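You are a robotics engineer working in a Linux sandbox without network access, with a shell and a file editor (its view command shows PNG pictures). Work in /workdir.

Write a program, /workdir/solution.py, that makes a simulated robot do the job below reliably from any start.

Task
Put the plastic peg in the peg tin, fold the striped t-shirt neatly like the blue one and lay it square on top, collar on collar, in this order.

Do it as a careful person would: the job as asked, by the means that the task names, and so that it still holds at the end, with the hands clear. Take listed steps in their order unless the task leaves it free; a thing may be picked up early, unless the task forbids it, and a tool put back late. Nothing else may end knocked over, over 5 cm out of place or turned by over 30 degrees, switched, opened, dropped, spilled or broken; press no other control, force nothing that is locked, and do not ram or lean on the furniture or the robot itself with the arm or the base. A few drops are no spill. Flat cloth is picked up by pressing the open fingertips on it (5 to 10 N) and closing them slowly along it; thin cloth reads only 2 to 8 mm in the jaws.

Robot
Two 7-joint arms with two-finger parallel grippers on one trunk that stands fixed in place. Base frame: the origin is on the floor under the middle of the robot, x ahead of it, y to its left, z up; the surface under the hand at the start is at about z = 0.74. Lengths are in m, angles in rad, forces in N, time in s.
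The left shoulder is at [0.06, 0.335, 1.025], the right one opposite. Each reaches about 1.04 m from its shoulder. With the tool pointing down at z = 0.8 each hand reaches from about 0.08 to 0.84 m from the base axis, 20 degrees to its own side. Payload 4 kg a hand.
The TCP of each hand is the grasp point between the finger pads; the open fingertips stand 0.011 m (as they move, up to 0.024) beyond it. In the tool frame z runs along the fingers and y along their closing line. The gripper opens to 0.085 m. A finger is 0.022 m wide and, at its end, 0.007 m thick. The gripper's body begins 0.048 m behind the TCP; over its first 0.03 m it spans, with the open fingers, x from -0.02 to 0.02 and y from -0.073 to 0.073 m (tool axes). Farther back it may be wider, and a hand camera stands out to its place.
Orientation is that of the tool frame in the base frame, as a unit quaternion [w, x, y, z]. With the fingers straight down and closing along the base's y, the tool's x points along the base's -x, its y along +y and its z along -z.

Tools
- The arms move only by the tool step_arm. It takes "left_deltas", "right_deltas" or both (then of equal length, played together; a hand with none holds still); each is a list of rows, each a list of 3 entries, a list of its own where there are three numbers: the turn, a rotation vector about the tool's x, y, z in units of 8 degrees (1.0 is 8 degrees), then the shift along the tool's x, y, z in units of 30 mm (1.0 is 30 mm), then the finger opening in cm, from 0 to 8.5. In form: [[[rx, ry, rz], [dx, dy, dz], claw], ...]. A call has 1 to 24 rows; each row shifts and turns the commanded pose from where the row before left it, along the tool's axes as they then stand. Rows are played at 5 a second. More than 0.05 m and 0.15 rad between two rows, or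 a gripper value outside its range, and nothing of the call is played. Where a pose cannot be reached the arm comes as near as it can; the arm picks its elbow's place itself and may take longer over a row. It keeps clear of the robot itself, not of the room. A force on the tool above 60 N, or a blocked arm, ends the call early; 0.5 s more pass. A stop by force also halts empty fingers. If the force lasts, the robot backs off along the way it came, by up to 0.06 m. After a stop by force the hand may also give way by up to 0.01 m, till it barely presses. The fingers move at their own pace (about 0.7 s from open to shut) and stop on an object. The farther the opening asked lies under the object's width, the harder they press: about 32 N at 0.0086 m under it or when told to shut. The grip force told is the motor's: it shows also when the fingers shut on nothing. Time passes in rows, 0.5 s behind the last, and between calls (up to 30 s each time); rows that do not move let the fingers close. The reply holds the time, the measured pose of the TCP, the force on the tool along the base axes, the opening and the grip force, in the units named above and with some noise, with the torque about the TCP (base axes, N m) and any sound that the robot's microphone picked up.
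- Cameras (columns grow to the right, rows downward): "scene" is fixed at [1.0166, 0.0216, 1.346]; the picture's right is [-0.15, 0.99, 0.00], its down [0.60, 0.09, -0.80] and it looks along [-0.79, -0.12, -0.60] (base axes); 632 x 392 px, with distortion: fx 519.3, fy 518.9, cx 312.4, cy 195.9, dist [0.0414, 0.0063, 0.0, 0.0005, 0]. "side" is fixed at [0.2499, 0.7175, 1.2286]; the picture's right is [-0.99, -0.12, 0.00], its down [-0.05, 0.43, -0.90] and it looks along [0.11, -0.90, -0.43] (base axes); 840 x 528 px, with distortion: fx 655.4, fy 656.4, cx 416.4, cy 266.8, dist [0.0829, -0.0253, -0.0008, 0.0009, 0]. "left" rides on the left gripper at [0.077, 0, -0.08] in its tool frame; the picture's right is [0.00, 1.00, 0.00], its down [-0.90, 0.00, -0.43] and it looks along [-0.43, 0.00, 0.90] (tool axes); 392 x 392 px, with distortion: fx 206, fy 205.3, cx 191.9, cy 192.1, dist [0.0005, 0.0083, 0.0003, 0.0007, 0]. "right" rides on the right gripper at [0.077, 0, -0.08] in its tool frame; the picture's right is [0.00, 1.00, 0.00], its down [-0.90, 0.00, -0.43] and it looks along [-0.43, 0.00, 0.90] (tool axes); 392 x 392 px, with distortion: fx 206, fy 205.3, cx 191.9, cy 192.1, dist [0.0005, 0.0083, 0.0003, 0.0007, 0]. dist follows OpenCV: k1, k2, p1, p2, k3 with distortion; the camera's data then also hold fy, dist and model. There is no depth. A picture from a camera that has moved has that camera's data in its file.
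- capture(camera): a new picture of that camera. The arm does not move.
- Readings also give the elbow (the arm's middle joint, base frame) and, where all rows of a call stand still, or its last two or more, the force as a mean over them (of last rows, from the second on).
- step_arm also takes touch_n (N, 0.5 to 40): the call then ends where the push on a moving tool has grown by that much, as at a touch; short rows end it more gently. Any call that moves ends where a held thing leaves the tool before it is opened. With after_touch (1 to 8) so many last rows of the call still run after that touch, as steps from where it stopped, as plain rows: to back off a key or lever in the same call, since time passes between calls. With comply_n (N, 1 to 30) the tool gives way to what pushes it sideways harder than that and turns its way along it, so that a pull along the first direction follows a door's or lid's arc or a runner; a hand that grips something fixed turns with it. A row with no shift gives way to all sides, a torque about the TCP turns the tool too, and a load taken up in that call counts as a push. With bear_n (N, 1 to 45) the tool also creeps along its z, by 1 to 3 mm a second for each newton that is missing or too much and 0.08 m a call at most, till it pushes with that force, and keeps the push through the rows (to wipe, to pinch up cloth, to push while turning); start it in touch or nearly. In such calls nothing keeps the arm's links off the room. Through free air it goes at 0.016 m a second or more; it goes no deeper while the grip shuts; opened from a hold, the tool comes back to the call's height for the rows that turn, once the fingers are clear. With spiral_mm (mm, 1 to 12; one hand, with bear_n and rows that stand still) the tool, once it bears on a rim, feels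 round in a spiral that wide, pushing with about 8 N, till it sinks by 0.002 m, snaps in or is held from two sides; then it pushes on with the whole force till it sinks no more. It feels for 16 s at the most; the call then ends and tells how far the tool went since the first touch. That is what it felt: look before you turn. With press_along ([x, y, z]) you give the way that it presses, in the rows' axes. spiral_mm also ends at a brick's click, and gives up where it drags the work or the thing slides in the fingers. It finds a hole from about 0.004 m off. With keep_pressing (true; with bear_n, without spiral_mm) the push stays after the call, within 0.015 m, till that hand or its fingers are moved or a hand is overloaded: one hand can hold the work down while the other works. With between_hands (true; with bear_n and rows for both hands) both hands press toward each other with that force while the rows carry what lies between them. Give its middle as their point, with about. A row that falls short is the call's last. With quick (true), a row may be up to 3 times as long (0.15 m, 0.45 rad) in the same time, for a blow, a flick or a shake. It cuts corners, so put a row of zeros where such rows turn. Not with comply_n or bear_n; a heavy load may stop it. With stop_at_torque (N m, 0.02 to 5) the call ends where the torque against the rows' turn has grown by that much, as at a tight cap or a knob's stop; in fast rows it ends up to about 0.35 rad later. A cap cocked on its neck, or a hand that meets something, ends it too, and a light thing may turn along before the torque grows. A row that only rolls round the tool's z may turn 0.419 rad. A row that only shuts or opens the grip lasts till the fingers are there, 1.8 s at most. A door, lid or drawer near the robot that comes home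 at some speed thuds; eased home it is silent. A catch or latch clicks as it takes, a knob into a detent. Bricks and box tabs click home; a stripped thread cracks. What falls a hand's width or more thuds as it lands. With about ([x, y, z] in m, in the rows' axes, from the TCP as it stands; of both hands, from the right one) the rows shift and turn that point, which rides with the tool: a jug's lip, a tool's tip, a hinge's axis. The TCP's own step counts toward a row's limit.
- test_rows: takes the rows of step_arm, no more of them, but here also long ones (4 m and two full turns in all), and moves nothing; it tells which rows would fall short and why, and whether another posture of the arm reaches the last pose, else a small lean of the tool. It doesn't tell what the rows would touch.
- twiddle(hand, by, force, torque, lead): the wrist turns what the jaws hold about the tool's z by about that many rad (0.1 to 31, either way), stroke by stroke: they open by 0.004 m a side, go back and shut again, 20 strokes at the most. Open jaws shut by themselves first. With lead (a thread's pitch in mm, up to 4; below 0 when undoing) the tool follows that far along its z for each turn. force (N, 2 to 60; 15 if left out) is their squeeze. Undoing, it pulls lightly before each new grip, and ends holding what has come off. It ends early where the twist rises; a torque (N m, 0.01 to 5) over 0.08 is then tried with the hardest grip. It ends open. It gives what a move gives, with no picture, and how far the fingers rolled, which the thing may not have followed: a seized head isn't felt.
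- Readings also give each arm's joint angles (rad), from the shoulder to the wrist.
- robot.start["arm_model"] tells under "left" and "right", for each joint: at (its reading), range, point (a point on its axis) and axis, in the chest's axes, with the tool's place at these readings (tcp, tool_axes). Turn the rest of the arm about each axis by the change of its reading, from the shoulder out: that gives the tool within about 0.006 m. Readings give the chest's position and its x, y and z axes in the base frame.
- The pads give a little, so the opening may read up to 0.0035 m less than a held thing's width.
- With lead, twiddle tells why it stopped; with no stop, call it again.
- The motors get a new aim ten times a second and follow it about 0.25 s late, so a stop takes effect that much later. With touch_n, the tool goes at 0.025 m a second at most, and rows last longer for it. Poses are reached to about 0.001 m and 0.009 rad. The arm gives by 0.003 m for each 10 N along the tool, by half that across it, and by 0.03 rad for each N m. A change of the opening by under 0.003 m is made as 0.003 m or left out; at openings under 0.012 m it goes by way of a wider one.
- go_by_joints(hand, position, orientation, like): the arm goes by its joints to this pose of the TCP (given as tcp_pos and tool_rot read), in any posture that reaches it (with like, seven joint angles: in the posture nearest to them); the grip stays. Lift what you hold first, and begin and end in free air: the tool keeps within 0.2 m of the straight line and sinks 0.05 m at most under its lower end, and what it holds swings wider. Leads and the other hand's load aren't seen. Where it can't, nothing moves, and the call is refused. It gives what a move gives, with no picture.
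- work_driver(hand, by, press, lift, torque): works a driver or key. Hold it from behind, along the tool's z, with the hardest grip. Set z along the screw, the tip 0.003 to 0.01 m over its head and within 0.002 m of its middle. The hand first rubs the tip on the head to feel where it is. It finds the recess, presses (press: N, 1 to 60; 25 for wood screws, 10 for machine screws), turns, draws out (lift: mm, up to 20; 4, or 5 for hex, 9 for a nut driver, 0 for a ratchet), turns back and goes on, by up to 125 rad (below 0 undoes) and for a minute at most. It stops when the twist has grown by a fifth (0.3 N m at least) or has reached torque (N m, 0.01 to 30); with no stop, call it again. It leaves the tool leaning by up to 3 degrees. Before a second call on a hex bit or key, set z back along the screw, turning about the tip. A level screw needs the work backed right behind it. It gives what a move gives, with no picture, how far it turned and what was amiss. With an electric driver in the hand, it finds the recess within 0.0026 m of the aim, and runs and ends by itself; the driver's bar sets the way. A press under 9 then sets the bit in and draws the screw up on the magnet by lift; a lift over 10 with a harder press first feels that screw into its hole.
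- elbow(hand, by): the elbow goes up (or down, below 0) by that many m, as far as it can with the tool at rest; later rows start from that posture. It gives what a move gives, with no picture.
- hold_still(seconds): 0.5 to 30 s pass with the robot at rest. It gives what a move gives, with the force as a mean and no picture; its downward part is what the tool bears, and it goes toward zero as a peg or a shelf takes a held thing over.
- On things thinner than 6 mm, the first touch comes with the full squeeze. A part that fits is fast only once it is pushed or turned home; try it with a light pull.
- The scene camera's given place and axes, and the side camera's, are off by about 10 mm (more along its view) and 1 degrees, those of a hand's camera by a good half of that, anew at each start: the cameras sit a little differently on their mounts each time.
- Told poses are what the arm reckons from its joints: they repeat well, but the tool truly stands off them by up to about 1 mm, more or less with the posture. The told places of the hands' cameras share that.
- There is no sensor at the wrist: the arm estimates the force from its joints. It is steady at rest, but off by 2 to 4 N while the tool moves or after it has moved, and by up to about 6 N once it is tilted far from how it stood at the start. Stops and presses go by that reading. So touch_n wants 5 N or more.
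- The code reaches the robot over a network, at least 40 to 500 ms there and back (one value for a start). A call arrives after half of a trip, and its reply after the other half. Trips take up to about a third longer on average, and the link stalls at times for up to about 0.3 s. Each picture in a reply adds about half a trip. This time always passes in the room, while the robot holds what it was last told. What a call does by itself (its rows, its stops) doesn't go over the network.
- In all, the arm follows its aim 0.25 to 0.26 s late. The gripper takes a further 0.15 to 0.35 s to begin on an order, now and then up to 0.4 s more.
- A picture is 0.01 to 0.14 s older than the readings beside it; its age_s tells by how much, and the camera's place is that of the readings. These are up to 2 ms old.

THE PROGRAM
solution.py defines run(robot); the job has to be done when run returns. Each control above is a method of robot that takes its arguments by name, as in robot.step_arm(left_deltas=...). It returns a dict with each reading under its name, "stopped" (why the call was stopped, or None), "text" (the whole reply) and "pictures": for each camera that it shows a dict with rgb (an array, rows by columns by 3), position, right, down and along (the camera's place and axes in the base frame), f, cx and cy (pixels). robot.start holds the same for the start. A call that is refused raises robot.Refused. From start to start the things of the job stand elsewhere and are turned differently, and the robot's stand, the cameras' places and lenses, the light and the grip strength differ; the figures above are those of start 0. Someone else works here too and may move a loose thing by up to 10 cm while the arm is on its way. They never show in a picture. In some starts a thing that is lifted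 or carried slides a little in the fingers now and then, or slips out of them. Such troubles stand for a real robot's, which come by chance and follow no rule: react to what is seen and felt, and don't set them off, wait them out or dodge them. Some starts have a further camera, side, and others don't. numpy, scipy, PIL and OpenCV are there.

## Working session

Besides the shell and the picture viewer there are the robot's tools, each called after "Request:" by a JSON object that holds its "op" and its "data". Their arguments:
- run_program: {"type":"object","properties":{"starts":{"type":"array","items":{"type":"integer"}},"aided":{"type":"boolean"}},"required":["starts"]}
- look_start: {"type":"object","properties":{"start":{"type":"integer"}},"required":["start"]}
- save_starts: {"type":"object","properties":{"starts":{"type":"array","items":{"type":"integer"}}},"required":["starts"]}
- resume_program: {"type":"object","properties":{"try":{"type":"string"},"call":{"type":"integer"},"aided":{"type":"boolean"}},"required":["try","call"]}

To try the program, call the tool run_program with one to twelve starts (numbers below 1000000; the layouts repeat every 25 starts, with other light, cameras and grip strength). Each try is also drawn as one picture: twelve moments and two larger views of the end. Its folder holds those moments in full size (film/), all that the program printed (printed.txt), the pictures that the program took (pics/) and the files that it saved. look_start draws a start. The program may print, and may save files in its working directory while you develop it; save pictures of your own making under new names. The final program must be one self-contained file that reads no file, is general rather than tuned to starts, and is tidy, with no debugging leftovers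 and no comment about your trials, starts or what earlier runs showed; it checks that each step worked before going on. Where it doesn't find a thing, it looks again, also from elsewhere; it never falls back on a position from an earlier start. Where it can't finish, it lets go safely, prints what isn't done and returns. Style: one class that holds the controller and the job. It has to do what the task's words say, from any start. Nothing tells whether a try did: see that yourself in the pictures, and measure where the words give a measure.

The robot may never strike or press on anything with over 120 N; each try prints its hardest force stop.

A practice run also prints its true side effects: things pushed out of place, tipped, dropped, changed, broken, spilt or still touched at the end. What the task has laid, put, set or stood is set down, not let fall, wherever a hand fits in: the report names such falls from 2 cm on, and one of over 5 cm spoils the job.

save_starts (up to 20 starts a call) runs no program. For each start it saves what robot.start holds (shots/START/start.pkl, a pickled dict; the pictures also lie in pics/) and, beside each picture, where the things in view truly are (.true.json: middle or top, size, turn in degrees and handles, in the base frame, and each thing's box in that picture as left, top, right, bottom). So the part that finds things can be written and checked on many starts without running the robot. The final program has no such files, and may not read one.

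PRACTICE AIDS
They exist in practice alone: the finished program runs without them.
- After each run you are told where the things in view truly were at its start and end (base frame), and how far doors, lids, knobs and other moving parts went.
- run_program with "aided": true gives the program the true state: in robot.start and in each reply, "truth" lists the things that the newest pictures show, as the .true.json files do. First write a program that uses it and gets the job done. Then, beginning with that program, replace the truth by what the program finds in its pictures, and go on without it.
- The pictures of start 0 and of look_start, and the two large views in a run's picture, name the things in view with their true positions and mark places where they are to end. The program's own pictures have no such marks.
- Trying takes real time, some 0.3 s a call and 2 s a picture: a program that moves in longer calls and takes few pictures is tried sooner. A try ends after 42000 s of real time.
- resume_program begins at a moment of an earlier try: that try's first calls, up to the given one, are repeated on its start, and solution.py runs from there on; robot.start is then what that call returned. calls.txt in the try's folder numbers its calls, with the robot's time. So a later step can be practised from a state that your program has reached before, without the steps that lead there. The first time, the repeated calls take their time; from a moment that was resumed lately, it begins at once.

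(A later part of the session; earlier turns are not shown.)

```bash
cd /workdir; cat dev/job.py
```

```text
"""Puts the peg in its tin, folds the striped t-shirt and lays it on the pile of folded ones.

The shirt stays face up: both hands pinch it on a fold line, lift it and lay it down so that the
flap goes underneath. Only the right hand reaches the pile, so that hand slides the pile up to the
shirt, the last fold is laid straight onto it, and the pile is slid back to its place.

Lengths are in m, angles in degrees, finger openings in cm. A pose on the table is (x, y, yaw); in
it, u runs ahead (towards a collar) and v to the left.
"""
import cv2
import numpy as np
from scipy.optimize import least_squares
from scipy.spatial import cKDTree
from scipy.spatial.transform import Rotation, Slerp

SIDES = {"left": 1, "right": -1}
SHOULDERS = {hand: np.array([0.06, 0.335 * side, 1.025]) for hand, side in SIDES.items()}
DOWN = np.diag([-1.0, 1.0, -1.0])
TIP = 0.024                          # from the TCP to the shut fingertips
WRIST = 0.3335                       # from the wrist's centre to the shut fingertips
NEAREST, FARTHEST = 0.27, 0.715      # the wrist's range from the shoulder
CAMERA = np.array([0.077, 0, -0.104])  # from the shut fingertips, in the tool's axes
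OPEN = 8.5
TABLE = 0.74

# Left halves of outlines, from the near end to the neck: of the spread shirt and of a folded one.
BODY = np.array([(-0.220, 0.166), (0.043, 0.166), (0.027, 0.205), (0.121, 0.261), (0.189, 0.140)])
COLLAR = np.array([(0.222, 0.064), (0.231, 0.053), (0.220, 0.038), (0.214, 0.0)])
FOLDED = np.array([(-0.107, 0.074), (-0.085, 0.083), (0.0, 0.088), (0.082, 0.088), (0.098, 0.060),
                   (0.106, 0.049), (0.098, 0.028), (0.094, 0.0)])
HEM, TOP = BODY[0, 0], COLLAR[1, 0]
HALF_WIDTH, HALF_LENGTH = 0.0945, 0.1145  # of a folded shirt
PILE_HEIGHT = 0.042
PEG = (0.08, 0.018, 0.016)
TIN = (0.13, 0.11, 0.04)

SIDE_PINCHES = {"left": (0.173, 0.083), "right": (-0.193, 0.086)}  # (u, v) on a side's fold line
CROSS_FOLD = -0.004                  # u of the last fold

# Places to look at, in turn, till a thing is found.
PEG_VIEWS = [(0.48, 0.16), (0.38, 0.0), (0.36, 0.32), (0.62, 0.2)]
SHIRT_VIEWS = [(0.55, -0.16), (0.45, -0.32), (0.6, 0.02)]
PILE_VIEWS = [(0.52, -0.56), (0.42, -0.7), (0.6, -0.36)]


class Job:
    """The controller of the two arms, their eyes, and the job that they do."""

    def __init__(self, robot):
        self.robot = robot
        self.reply = robot.start
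        self.claw = dict.fromkeys(SIDES, OPEN)
        self.mount = {hand: np.zeros(6) for hand in SIDES}

    # ---- geometry ----

    @staticmethod
    def heading(yaw):
        return np.array([np.cos(np.radians(yaw)), np.sin(np.radians(yaw))])

    @staticmethod
    def nearest_angle(angle, reference, period=360):
        return reference + (angle - reference + period / 2) % period - period / 2

    def place(self, pose, points):
        """Where points (u, v) of a pose lie on the table."""
        c, s = self.heading(pose[2])
        return np.asarray(points) @ [[c, s], [-s, c]] + pose[:2]

    def local(self, pose, points):
        """Points of the table as (u, v) of a pose."""
        c, s = self.heading(pose[2])
        return (np.asarray(points) - pose[:2]) @ [[c, -s], [s, c]]

    @staticmethod
    def rectangle(size):
        return np.array([(-1, 1), (1, 1), (1, -1), (-1, -1)]) * size[:2] / 2

    @staticmethod
    def shirt_outline(left=None, right=None, bottom=HEM, collar=0.0):
        """Clockwise outline; a folded side is given by its distances at the bottom and the shoulder."""
        halves = []
        for side, fold in ((1, left), (-1, right)):
            flank = BODY
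            if fold is not None:
                shoulder = np.interp(fold[1] - side * collar, [COLLAR[0, 1], BODY[-1, 1]],
                                     [COLLAR[0, 0], BODY[-1, 0]])
                flank = [(bottom, fold[0]), (shoulder, fold[1])]
            halves.append(np.vstack([flank, COLLAR + (0, side * collar)]) * (1, side))
        return np.vstack([halves[0], halves[1][-2::-1]])

    # ---- arms ----

    @staticmethod
    def tool_axes(yaw, lean):
        """Fingers down and turned by yaw, then the tips swung out by the level vector lean."""
        swing = Rotation.from_rotvec(np.radians([lean[1], -lean[0], 0]))
        return (swing * Rotation.from_euler("z", yaw, degrees=True)).as_matrix() @ DOWN

    @staticmethod
    def aim(point, height, yaw, lean=(0, 0), claw=OPEN):
        """A waypoint of the shut fingertips, this high over the table."""
        return np.array([point[0], point[1], TABLE + height, yaw, lean[0], lean[1], claw], float)

    @staticmethod
    def shifted(waypoint, by=(0, 0), up=0.0, claw=None):
        moved = waypoint + [by[0], by[1], up, 0, 0, 0, 0]
        if claw is not None:
            moved[6] = claw
        return moved

    @staticmethod
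    def bearing(hand, point):
        x, y = np.asarray(point)[:2] - SHOULDERS[hand][:2]
        return np.degrees(np.arctan2(y, x))

    @staticmethod
    def fingertips(claw):
        """How far the fingertips stand beyond the TCP at an opening."""
        return TIP - 0.013 * (claw / OPEN) ** 2.5

    def dip(self, yaw, lean, claw):
        """How far the fingers' lowest corner lies under a waypoint."""
        corners = [(x, side * (claw / 200 + 0.007), self.fingertips(claw) - TIP)
                   for x in (-0.011, 0.011) for side in (-1, 1)]
        return -np.min(corners @ self.tool_axes(yaw, lean)[2])

    def pose(self, hand):
        axes = Rotation.from_quat(np.roll(self.reply[hand + "_tool_rot"], -1)).as_matrix()
        return self.reply[hand + "_tcp_pos"] + TIP * axes[:, 2], axes

    def here(self, hand):
        tip, axes = self.pose(hand)
        lean = axes[:2, 2] / max(np.linalg.norm(axes[:2, 2]), 1e-9)
        lean *= np.degrees(np.arccos(np.clip(-axes[2, 2], -1, 1)))
        turn = self.tool_axes(0, lean).T @ axes
        yaw = np.degrees(np.arctan2(turn[0, 1], turn[0, 0]))
        yaw = self.nearest_angle(yaw, 180 + self.bearing(hand, tip))
        return self.aim(tip, tip[2] - TABLE, yaw, lean, self.claw[hand])

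    def gap(self, hand):
        return self.reply[hand + "_finger_gap"]

    def reachable_lean(self, hand, waypoint, along=None):
        """The waypoint's lean, changed along a heading by the least that brings the wrist in range."""
        along = self.bearing(hand, waypoint) if along is None else along
        extra = np.arange(-45, 70, 0.1)
        leans = waypoint[4:6] + extra[:, None] * self.heading(along)
        size = np.radians(np.linalg.norm(leans, axis=1, keepdims=True))
        fingers = np.hstack([np.radians(leans) * np.sinc(size / np.pi), -np.cos(size)])
        span = np.linalg.norm(waypoint[:3] - WRIST * fingers - SHOULDERS[hand], axis=1)
        miss = np.maximum(0, np.maximum(NEAREST - span, span - FARTHEST))
        return leans[np.argmin(np.abs(extra) + 1e6 * miss)]

    def trace(self, routes, pace):
        """Row by row (tip, axes, claw) of each hand; the hands pass their waypoints together."""
        parts = 6
        tips, turns, claws, costs = {}, {}, {}, []
        for hand, route in routes.items():
            route = [self.here(hand), *route]
            dense = [a + (b - a) * k / parts for a, b in zip(route, route[1:]) for k in range(1, parts + 1)]
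            tip, axes = self.pose(hand)
            tips[hand] = np.array([tip] + [w[:3] for w in dense])
            turns[hand] = Rotation.from_matrix(
                [axes] + [self.tool_axes(w[3], self.reachable_lean(hand, w)) for w in dense])
            claws[hand] = np.repeat([w[6] for w in route[1:]], parts)
            costs.append(np.linalg.norm(np.diff(tips[hand], axis=0), axis=1) / pace)
            costs.append((turns[hand][:-1].inv() * turns[hand][1:]).magnitude() / 0.14)
        clock = np.r_[0, np.cumsum(np.maximum(np.max(costs, axis=0), 1 / parts))]
        times = np.linspace(0, clock[-1], int(np.ceil(clock[-1] - 1e-6)) + 1)[1:]
        return {hand: list(zip(np.column_stack([np.interp(times, clock, x) for x in tips[hand].T]),
                               Slerp(clock, turns[hand])(times).as_matrix(),
                               claws[hand][np.searchsorted(clock, times - 1e-6) - 1]))
                for hand in routes}

    def rows(self, hand, path):
        tip, axes = self.pose(hand)
        rows = []
        for next_tip, next_axes, claw in path:
            turn = Rotation.from_matrix(axes.T @ next_axes).as_rotvec() / np.radians(8)
            shift = axes.T @ (next_tip - tip - TIP * (next_axes - axes)[:, 2]) / 0.03
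            rows.append([turn.round(4).tolist(), shift.round(4).tolist(), float(claw)])
            tip, axes = next_tip, next_axes
        return rows

    def move(self, routes, pace=0.044, **options):
        """Takes the hands along their waypoints. Tells whether a touch (touch_n) ended the move."""
        paths = self.trace(routes, pace)
        count = len(next(iter(paths.values())))
        for call in np.array_split(np.arange(count), -(-count // 24)):
            parts = {hand: path[call[0]:call[-1] + 1] for hand, path in paths.items()}
            deltas = {hand + "_deltas": self.rows(hand, part) for hand, part in parts.items()}
            self.reply = self.robot.step_arm(**deltas, **options)
            self.claw.update({hand: part[-1][2] for hand, part in parts.items()})
            if self.reply["stopped"]:
                if "touch_n" in options:
                    return True
                raise RuntimeError(f"a move was stopped: {self.reply['stopped']}")
            for hand, part in parts.items():
                if "bear_n" not in options and np.linalg.norm(self.pose(hand)[0] - part[-1][0]) > 0.015:
                    raise RuntimeError(f"the {hand} arm fell short")
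        return False

    def set_claw(self, hand, claw):
        self.move({hand: [self.shifted(self.here(hand), claw=claw)] * 2})

    def unwind_wrists(self):
        """Rolls both tools to the middle of the last joint's range."""
        deltas = {}
        for hand in SIDES:
            model = self.robot.start["arm_model"][hand]
            sense = np.sign(np.dot(model["axis"][6], model["tool_axes"][2]))
            roll = -sense * np.degrees(self.reply[hand + "_joint angles"][6]) / 8
            deltas[hand + "_deltas"] = [[[0, 0, float(roll / 8)], [0, 0, 0], OPEN]] * 8
        self.reply = self.robot.step_arm(**deltas)

    def parked(self, hand):
        return self.aim((0.50, 0.32) if hand == "left" else (0.50, -0.42), 0.24, 180, (20, 0))

    def rise(self, hand):
        """A waypoint straight above the hand, clear of what lies on the table."""
        now = self.here(hand)
        return self.shifted(now, up=max(0, TABLE + 0.12 - now[2]))

    def viewpoint(self, hand, target, distance, yaw=180):
        """A waypoint from which the hand's camera sees the target, from as straight above as it can."""
        slant = 14
        sight = np.array([-np.sin(np.radians(slant)), 0, np.cos(np.radians(slant))])
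        for extra in range(60):
            lean = slant * self.heading(yaw - 180) + extra * self.heading(self.bearing(hand, target))
            axes = self.tool_axes(yaw, lean)
            tip = [target[0], target[1], TABLE] - axes @ (distance * sight + CAMERA)
            if np.linalg.norm(tip - WRIST * axes[:, 2] - SHOULDERS[hand]) < FARTHEST - 0.025:
                break
        return self.aim(tip, tip[2] - TABLE, yaw, lean)

    def look(self, hand, target, distance, yaw=180):
        """Looks at a place with one hand's camera while the other hand keeps out of the way."""
        other = "left" if hand == "right" else "right"
        self.move({hand: [self.rise(hand), self.viewpoint(hand, target, distance, yaw)],
                   other: [self.shifted(self.rise(other), (0, 0.03 * SIDES[other])), self.parked(other)]})
        return self.see(hand)

    # ---- eyes ----

    def see(self, hand):
        """A picture of the hand's camera, undistorted, enlarged and sorted by colour."""
        picture = self.robot.capture(camera=hand)["pictures"][hand]
        lens = np.array([[picture["f"], 0, picture["cx"]],
                         [0, picture.get("fy", picture["f"]), picture["cy"]], [0, 0, 1]])
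        view = {"hand": hand, "lens": np.diag([2, 2, 1]) @ lens, "eye": np.array(picture["position"]),
                "axes": np.column_stack([picture["right"], picture["down"], picture["along"]])}
        rgb = cv2.GaussianBlur(np.asarray(picture["rgb"], np.float32), (0, 0), 0.7)
        maps = cv2.initUndistortRectifyMap(lens, np.array(picture.get("dist", np.zeros(5)), float), None,
                                           view["lens"], (2 * rgb.shape[1], 2 * rgb.shape[0]), cv2.CV_32FC1)
        rgb = cv2.remap(rgb, *maps, cv2.INTER_LINEAR, borderMode=cv2.BORDER_REPLICATE)
        view["masks"] = self.sort_colours(rgb, self.clear_of_gripper(view, rgb.shape[:2]))
        return view

    def clear_of_gripper(self, view, shape):
        tip, axes = self.pose(view["hand"])
        half, end = self.gap(view["hand"]) / 2, self.fingertips(100 * self.gap(view["hand"]))
        finger = np.array([(0.012, half, end), (0.012, half + 0.01, end), (-0.012, half, end),
                           (0.022, half + 0.035, -0.033), (-0.03, 0.09, -0.048), (-0.03, half, -0.048)])
        palm = np.array([(x, y, -0.048) for x in (0.022, -0.04) for y in (-0.08, 0.08)])
        hidden = np.zeros(shape, np.uint8)
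        for part in (finger, finger * (1, -1, 1), palm):
            rays = (tip + (part - (0, 0, TIP)) @ axes.T - view["eye"]) @ view["axes"] @ view["lens"].T
            cv2.fillConvexPoly(hidden, cv2.convexHull((rays[:, :2] / rays[:, 2:]).astype(np.int32)), 1)
        return cv2.dilate(hidden, np.ones((41, 41), np.uint8)) == 0

    @staticmethod
    def sort_colours(rgb, clear):
        """Masks by hue relative to the table's wood, which takes out the light and the camera's cast."""
        light = np.log(rgb + 6)
        tones = np.dstack([light[..., 0] - light[..., 1], light[..., 2] - light[..., 1], light[..., 1]])
        brown = clear & (tones[..., 0] > 0.08) & (tones[..., 0] < 0.5) & (tones[..., 1] < -0.22)
        if brown.any():
            tones -= np.median(tones[brown], axis=0)
        red, blue, bright = np.moveaxis(tones, 2, 0)
        masks = {"wood": (np.abs(red) < 0.13) & (np.abs(blue) < 0.16) & (bright > -1.2),
                 "cloth": (red < -0.11) & (red > -0.42) & (blue > 0.16) & (bright > -0.9),
                 "blue": (red < -0.27) & (blue > 0.38) & (bright > -1.6),
                 "red": red > 0.27,
                 "green": (red < -0.33) & (blue < 0.2)}
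        kernel = cv2.getStructuringElement(cv2.MORPH_ELLIPSE, (7, 7))
        for name, mask in masks.items():
            mask = cv2.morphologyEx((mask & clear).astype(np.uint8), cv2.MORPH_CLOSE, kernel)
            masks[name] = cv2.morphologyEx(mask, cv2.MORPH_OPEN, kernel)
        deep_blue = cv2.blur(((red < -0.42) & (blue > 0.6)).astype(np.float32), (25, 25)) > 0.7
< truncated lines 292-419 >
...       thing = finder(self.look(hand, target, distance), target, 0.26)
                if thing is None:
                    break
                if thing["seen"] > 0.6:
                    return thing
                target = thing["pose"][:2]
        raise RuntimeError(f"{what} is not to be seen")

    def calibrate(self):
        """Finds how the hand cameras sit on their mounts, from views of the spread shirt."""
        pose = self.seek("right", self.find_spread, SHIRT_VIEWS, 0.48, "the spread shirt")["pose"]
        views = [self.look("right", pose, 0.44, yaw) for yaw in (270, 180, 90)]
        views.append(self.look("left", self.place(pose, (0, 0.15)), 0.42))
        self.fit_mounts(views, pose)

    def fit_mounts(self, views, pose):
        outline, edges = self.shirt_outline(), []
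        for view in views:
            pairs = self.border(view, "cloth")
            edges.append(pairs[np.abs(self.misfit(pairs, self.homography(view, 0.003), pose, outline)[1]) < 0.04])

        def residuals(x):
            mounts = dict(zip(SIDES, x[3:].reshape(2, 6)))
            misses = [self.misfit(edge, self.homography(view, 0.003, mounts[view["hand"]]), x[:3], outline)[1]
                      for view, edge in zip(views, edges)]
            return np.r_[0.002 * np.arcsinh(np.concatenate(misses) / 0.002),
                         x[3:] * np.tile((2, 2, 0.7, 1, 1, 1), 2)]

        fit = least_squares(residuals, np.r_[pose, np.zeros(12)], x_scale=[1, 1, 300] + [1] * 12, max_nfev=30).x
        self.mount = dict(zip(SIDES, fit[3:].reshape(2, 6)))

    # ---- the peg ----

    def stow_peg(self):
        """Gives the tin's pose once the peg is seen to lie in it."""
        places = PEG_VIEWS
        for claw in (4.2, 4.2, 3.2, 4.2, 3.2, None):
            tin = self.seek("left", self.find_tin, places, 0.40, "the tin")["pose"]
            places = [tin[:2], *PEG_VIEWS]
            peg = self.seek("left", self.find_peg, places, 0.40, "the peg")["pose"]
            ends = self.local(tin, self.place(peg, [(-0.035, 0), (0.035, 0)]))
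            if np.all(np.abs(ends) < np.divide(TIN[:2], 2)):
                return tin
            try:
                if claw and self.pick_peg(peg, claw):
                    self.set_peg_down(tin)
            except RuntimeError as trouble:
                print(f"Peg: {trouble}; looking again.")
                self.let_go()
        raise RuntimeError("the peg would not go into the tin")

    def pick_peg(self, peg, claw):
        for _ in range(3):
            yaw = self.nearest_angle(peg[2], 180 + self.bearing("left", peg), 180)
            self.move({"left": [self.aim(peg, 0.09, yaw)]})
            close = self.find_peg(self.see("left"), peg, 0.12)
            if close is None:
                return False
            peg, before = close["pose"], peg
            if np.linalg.norm(peg[:2] - before[:2]) < 0.02:
                break
        yaw = self.nearest_angle(peg[2], yaw, 180)
        above = self.aim(peg, 0.05, yaw, claw=claw)
        self.move({"left": [above, above]})
        if self.move({"left": [self.aim(peg, 0.004, yaw, claw=claw)]}, pace=0.01, touch_n=12):
            return False
        self.set_claw("left", 1.0)
        if 0.0115 < self.gap("left") < 0.024:
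            return True
        self.set_claw("left", claw)
        return False

    def set_peg_down(self, tin):
        carry, rest = TIN[2] + 0.015, 0.0095
        for _ in range(3):
            now = self.here("left")
            yaw = self.nearest_angle(tin[2], np.clip(now[3] - self.bearing("left", tin), 135, 225)
                                     + self.bearing("left", tin), 180)
            self.move({"left": [self.aim(now, carry, now[3], claw=1.0), self.aim(tin, carry, yaw, claw=1.0)]},
                      pace=0.035)
            close = self.find_tin(self.see("left"), tin, 0.12)
            if close is None:
                raise RuntimeError("the tin is gone from under the hand")
            if np.linalg.norm(close["pose"][:2] - tin[:2]) > 0.012:
                tin = close["pose"]
                continue
            self.move({"left": [self.aim(tin, rest, yaw, claw=1.0)]}, pace=0.01, touch_n=8)
            if self.here("left")[2] < TABLE + rest + 0.015:
                self.set_claw("left", 3.2)
                return
        raise RuntimeError("the peg met something above the tin's floor")

    # ---- the shirt ----

    def pinch(self, spots, drift, thinnest):
        """Presses the open fingertips on the cloth and closes them slowly, one of them staying put."""
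        self.move({hand: [self.rise(hand), self.shifted(spot, up=0.07), spot] for hand, spot in spots.items()})
        hands = list(spots)
        for force in (7, 9, 10):
            self.move({hand: [self.here(hand)] * 3 for hand in hands}, bear_n=force)
            opening = spots[hands[0]][6]
            claws = [*np.arange(opening - 0.4, 0.69, -0.4), 0, 0]
            self.move({hand: [self.shifted(self.here(hand), drift * (opening - claw) / 200, claw=claw)
                              for claw in claws] for hand in hands}, bear_n=force)
            hands = [hand for hand in hands if self.gap(hand) < thinnest]
            if not hands or force == 10:
                break
            self.move({hand: [self.shifted(spots[hand], up=0.006)] * 4 + [spots[hand]] for hand in hands})
        if any(self.gap(hand) < 0.0012 for hand in spots):
            raise RuntimeError("the fingers took no cloth")

    def release(self, outward, height):
        """Opens a little and strokes the pinched ridge over, outward, before the hands rise."""
        strokes = [(0.005, 0, 2.0)] + [(0.008, 0, 2.6)] * 3 + [(0.018, 0, 2.6), (0.028, 0, 2.6), (0.038, 0, 2.6),
                                                               (0.045, 0.02, 2.6), (0.05, 0.05, 2.6)]
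        routes = {}
        for hand in SIDES:
            now = self.here(hand)
            level = height + max(0, self.dip(now[3], now[4:6], 2.6) - 0.004)
            routes[hand] = [self.aim(now[:2] + outward * way, level + up, now[3], now[4:6], claw)
                            for way, up, claw in strokes]
        self.move(routes)

    def fold_spot(self, hand, point, yaw, claw):
        """A pinch with both fingertips level. The lean ahead keeps the camera high and the wrists apart."""
        least = 28 if hand == "left" else np.interp(point[0], (0.33, 0.42), (0, 15))
        for turn in (0, -10, -20, -30):
            spot = self.aim(point, 0, yaw + turn + 180, least * self.heading(yaw + turn), claw)
            farther = self.shifted(spot, (0, -0.015))
            spot[4:6] = self.reachable_lean(hand, farther, along=yaw + turn)
            if np.linalg.norm(spot[4:6]) < 38:
                break
        return self.shifted(spot, up=0.004 + self.dip(spot[3], spot[4:6], claw))

    def tuck(self, shirt, side, drag):
        """Folds one side of the shirt under, and draws the shirt that way by drag."""
        opening, height = 3.5, 0.165
        outward = side * self.heading(shirt[2] + 90)
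        spots = {hand: self.fold_spot(hand, self.place(shirt, (u, side * v)), shirt[2], opening)
                 for hand, (u, v) in SIDE_PINCHES.items()}
        self.pinch(spots, -outward, 0.0026)
        run = height + (0.035 if drag > 0.04 else 0)

        def routes(*stations):
            return {hand: [self.aim(spot[:2] + outward * (way - opening / 200), up, spot[3], spot[4:6], 0)
                           for way, up in stations] for hand, spot in spots.items()}

        self.move(routes(((drag - run) / 4, height / 4), *[(drag - run, height)] * 2), pace=0.035)
        self.move(routes((drag - 0.1 * run, 0.1 * height + 0.003), (drag, 0.012)), pace=0.028)
        self.release(outward, 0.010)

    def fold_sides(self, tin):
        """Folds both sides under; the first fold also draws the shirt left, into both hands' reach."""
        shirt = self.seek("right", self.find_spread, SHIRT_VIEWS, 0.48, "the spread shirt")["pose"]
        limit = min(self.place(tin, self.rectangle(TIN))[:, 1].min() - 0.03, 0.07)
        drag = np.clip(limit - self.place(shirt, (0, HALF_WIDTH))[1], 0, 0.19)
        self.tuck(shirt, 1, drag)
        places = [self.place(shirt, (0, drag)), *SHIRT_VIEWS]
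        shirt = self.seek("right", self.find_tucked, places, 0.44, "the shirt with one side folded")["pose"]
        self.tuck(shirt, -1, 0)
        return self.seek("right", self.find_strip, [shirt[:2], *SHIRT_VIEWS], 0.44, "the shirt with its sides folded")

    def fold_onto(self, strip, pile):
        """Lifts the shirt by its cross fold and lays it on the pile, hem half underneath."""
        opening, hang, run, grip = 4.0, 0.235, 0.29, max(0.066, np.mean(strip["sizes"][:2]) - 0.02)
        shirt, end = strip["pose"], -HALF_LENGTH - 0.024

        def routes(pose, *stations, claw=0):
            return {hand: [self.aim(self.place(pose, (u, side * grip)), up, pose[2] + 180 + 90 * side,
                                    lean * self.heading(pose[2]), claw) for u, up, lean in stations]
                    for hand, side in SIDES.items()}

        spots = routes(shirt, (CROSS_FOLD, 0.008, 0), claw=opening)
        self.pinch({hand: route[0] for hand, route in spots.items()}, self.heading(shirt[2]), 0.0054)
        clear = PILE_HEIGHT + hang + 0.008
        self.move(routes(shirt, (CROSS_FOLD + 0.06, 0.05, 0), (CROSS_FOLD + 0.2, hang, 25),
                         (CROSS_FOLD + 0.2, clear, 30)), pace=0.04)
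        self.move(routes(pile, *[(end + run, clear, 35)] * 4), pace=0.028)
        self.move(routes(pile, (end + run - 0.008, PILE_HEIGHT + hang, 35), (end + run / 2, PILE_HEIGHT + hang / 2, 30),
                         (end + 0.024, PILE_HEIGHT + 0.032, 25), (end, PILE_HEIGHT + 0.02, 25)), pace=0.03)
        self.release(-self.heading(pile[2]), PILE_HEIGHT + 0.018)

    # ---- the pile ----

    def arc(self, start, side, length, slip, turn, steps):
        """Poses of the pile as it is pushed sideways, slip degrees off square, while it turns evenly."""
        yaws = start[2] + turn * (np.arange(steps) + 0.5) / steps
        strides = length / steps * self.heading(yaws + 90 * side + slip).T
        return start + np.column_stack([np.vstack([(0, 0), np.cumsum(strides, axis=0)]),
                                        np.linspace(0, turn, steps + 1)])

    def plan_slide(self, pile, goal, tolerance):
        """The side, length, slip and curvature (rad/m) of the steady push that ends nearest to the goal."""
        side = np.sign(self.local(pile, goal[:2])[1])

        def residuals(x):
            end = self.arc(pile, side, x[0], x[1], np.degrees(x[0] * x[2]), 8)[-1]
            return np.r_[(end - goal) / tolerance, x[1] / 15, x[2] / 1.0]

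        return side, *least_squares(residuals, (0.2, 0, 0), bounds=((0, -17, -1.4), (0.6, 17, 1.4)),
                                    x_scale=(1, 200, 10)).x

    def slide(self, pile, goal, tolerance, lean):
        """Pushes the pile by its lowest shirt, with the edges of the open fingers."""
        side, length, slip, curvature = self.plan_slide(pile, goal, tolerance)
        poses = self.arc(pile, side, length, slip, np.degrees(length * curvature), int(length / 0.04) + 1)
        along = side * (0.012 * curvature + HALF_WIDTH * np.tan(np.radians(slip)))
        across = HALF_WIDTH + np.dot(self.heading(lean), (0.011, -0.013))

        def beside(pose, gap=0.0, up=0.0):
            yaw, tilt = pose[2] + 90, side * lean * self.heading(pose[2] + 90)
            return self.aim(self.place(pose, (along, -side * (across + gap))),
                            up + 0.006 + self.dip(yaw, tilt, OPEN), yaw, tilt)

        self.move({"right": [beside(pile, 0.03, 0.14), beside(pile, 0.03, 0.045)]})
        if self.move({"right": [beside(pile, 0.03)]}, pace=0.01, touch_n=12):
            return
        self.move({"right": [beside(pose) for pose in poses]}, pace=0.02)
        self.move({"right": [beside(poses[-1], 0.025), beside(poses[-1], 0.03, 0.12)]})

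    def fetch_pile(self, shirt):
        """Slides the pile up to the shirt. Gives its own place and the one where it now lies."""
        home = pile = self.seek("right", self.find_pile, PILE_VIEWS, 0.40, "the pile")["pose"]
        goal = np.array([max(0.54, shirt[0] - 0.09), self.place(shirt, (0, -HALF_WIDTH))[1] - 0.14, -3])
        for _ in range(3):
            if pile[1] > goal[1] - 0.04:
                return home, pile
            self.slide(pile, goal, (0.03, 0.003, 12), 5)
            pile = self.seek("right", self.find_pile, [goal[:2] - (0.02, 0), *PILE_VIEWS], 0.40, "the pile")["pose"]
        raise RuntimeError("the pile would not slide")

    def see_packet(self, around):
        """The folded shirt on the pile: the pose of its middle, and its length and width."""
        packet = self.seek("right", self.find_packet, [around[:2], *PILE_VIEWS], 0.40, "the folded shirt")
        bottom = packet["sizes"][2]
        middle = np.r_[self.place(packet["pose"], ((TOP + bottom) / 2, 0)), packet["pose"][2]]
        return middle, np.array([TOP - bottom, 2 * max(packet["sizes"][:2])]), packet["ragged"]

    def return_pile(self, pile, packet, home):
        """Slides the pile home; it is hidden now, so it is followed by the shirt on top."""
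        offset, turn = self.local(packet, pile[:2]), pile[2] - packet[2]
        for _ in range(3):
            self.slide(pile, home, (0.004, 0.004, 4), 30)
            packet = self.see_packet(home)[0]
            pile = np.r_[self.place(packet, offset), packet[2] + turn]
            if np.linalg.norm(pile[:2] - home[:2]) < 0.035 and abs(pile[2] - home[2]) < 20:
                return
        raise RuntimeError("the pile would not slide back to its place")

    # ---- the job ----

    def let_go(self):
        """Lowers what the hands hold till it rests, opens them and lifts them clear."""
        holding = [hand for hand in SIDES if self.claw[hand] < 2 and self.reply[hand + "_grasp_force"] > 5
                   and self.gap(hand) > 0.0012]
        if holding:
            poses = {hand: self.here(hand) for hand in holding}
            self.move({hand: [self.aim(now, 0.01, now[3], now[4:6], now[6])] for hand, now in poses.items()},
                      pace=0.01, touch_n=8)
        self.move({hand: [self.shifted(self.here(hand), claw=max(3.2, self.claw[hand]))] * 3 + [
            self.shifted(self.rise(hand), claw=max(3.2, self.claw[hand]))] for hand in SIDES})

    def work(self):
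        self.unwind_wrists()
        self.calibrate()
        tin = self.stow_peg()
        strip = self.fold_sides(tin)
        home, pile = self.fetch_pile(strip["pose"])
        self.fold_onto(strip, pile)
        packet, size, ragged = self.see_packet(pile)
        print("packet", (1000 * self.local(pile, packet[:2])).round(), round(packet[2] - pile[2], 1),
              (1000 * size).round(), round(1000 * ragged))
        self.return_pile(pile, packet, home)


def run(robot):
    Job(robot).work()
```

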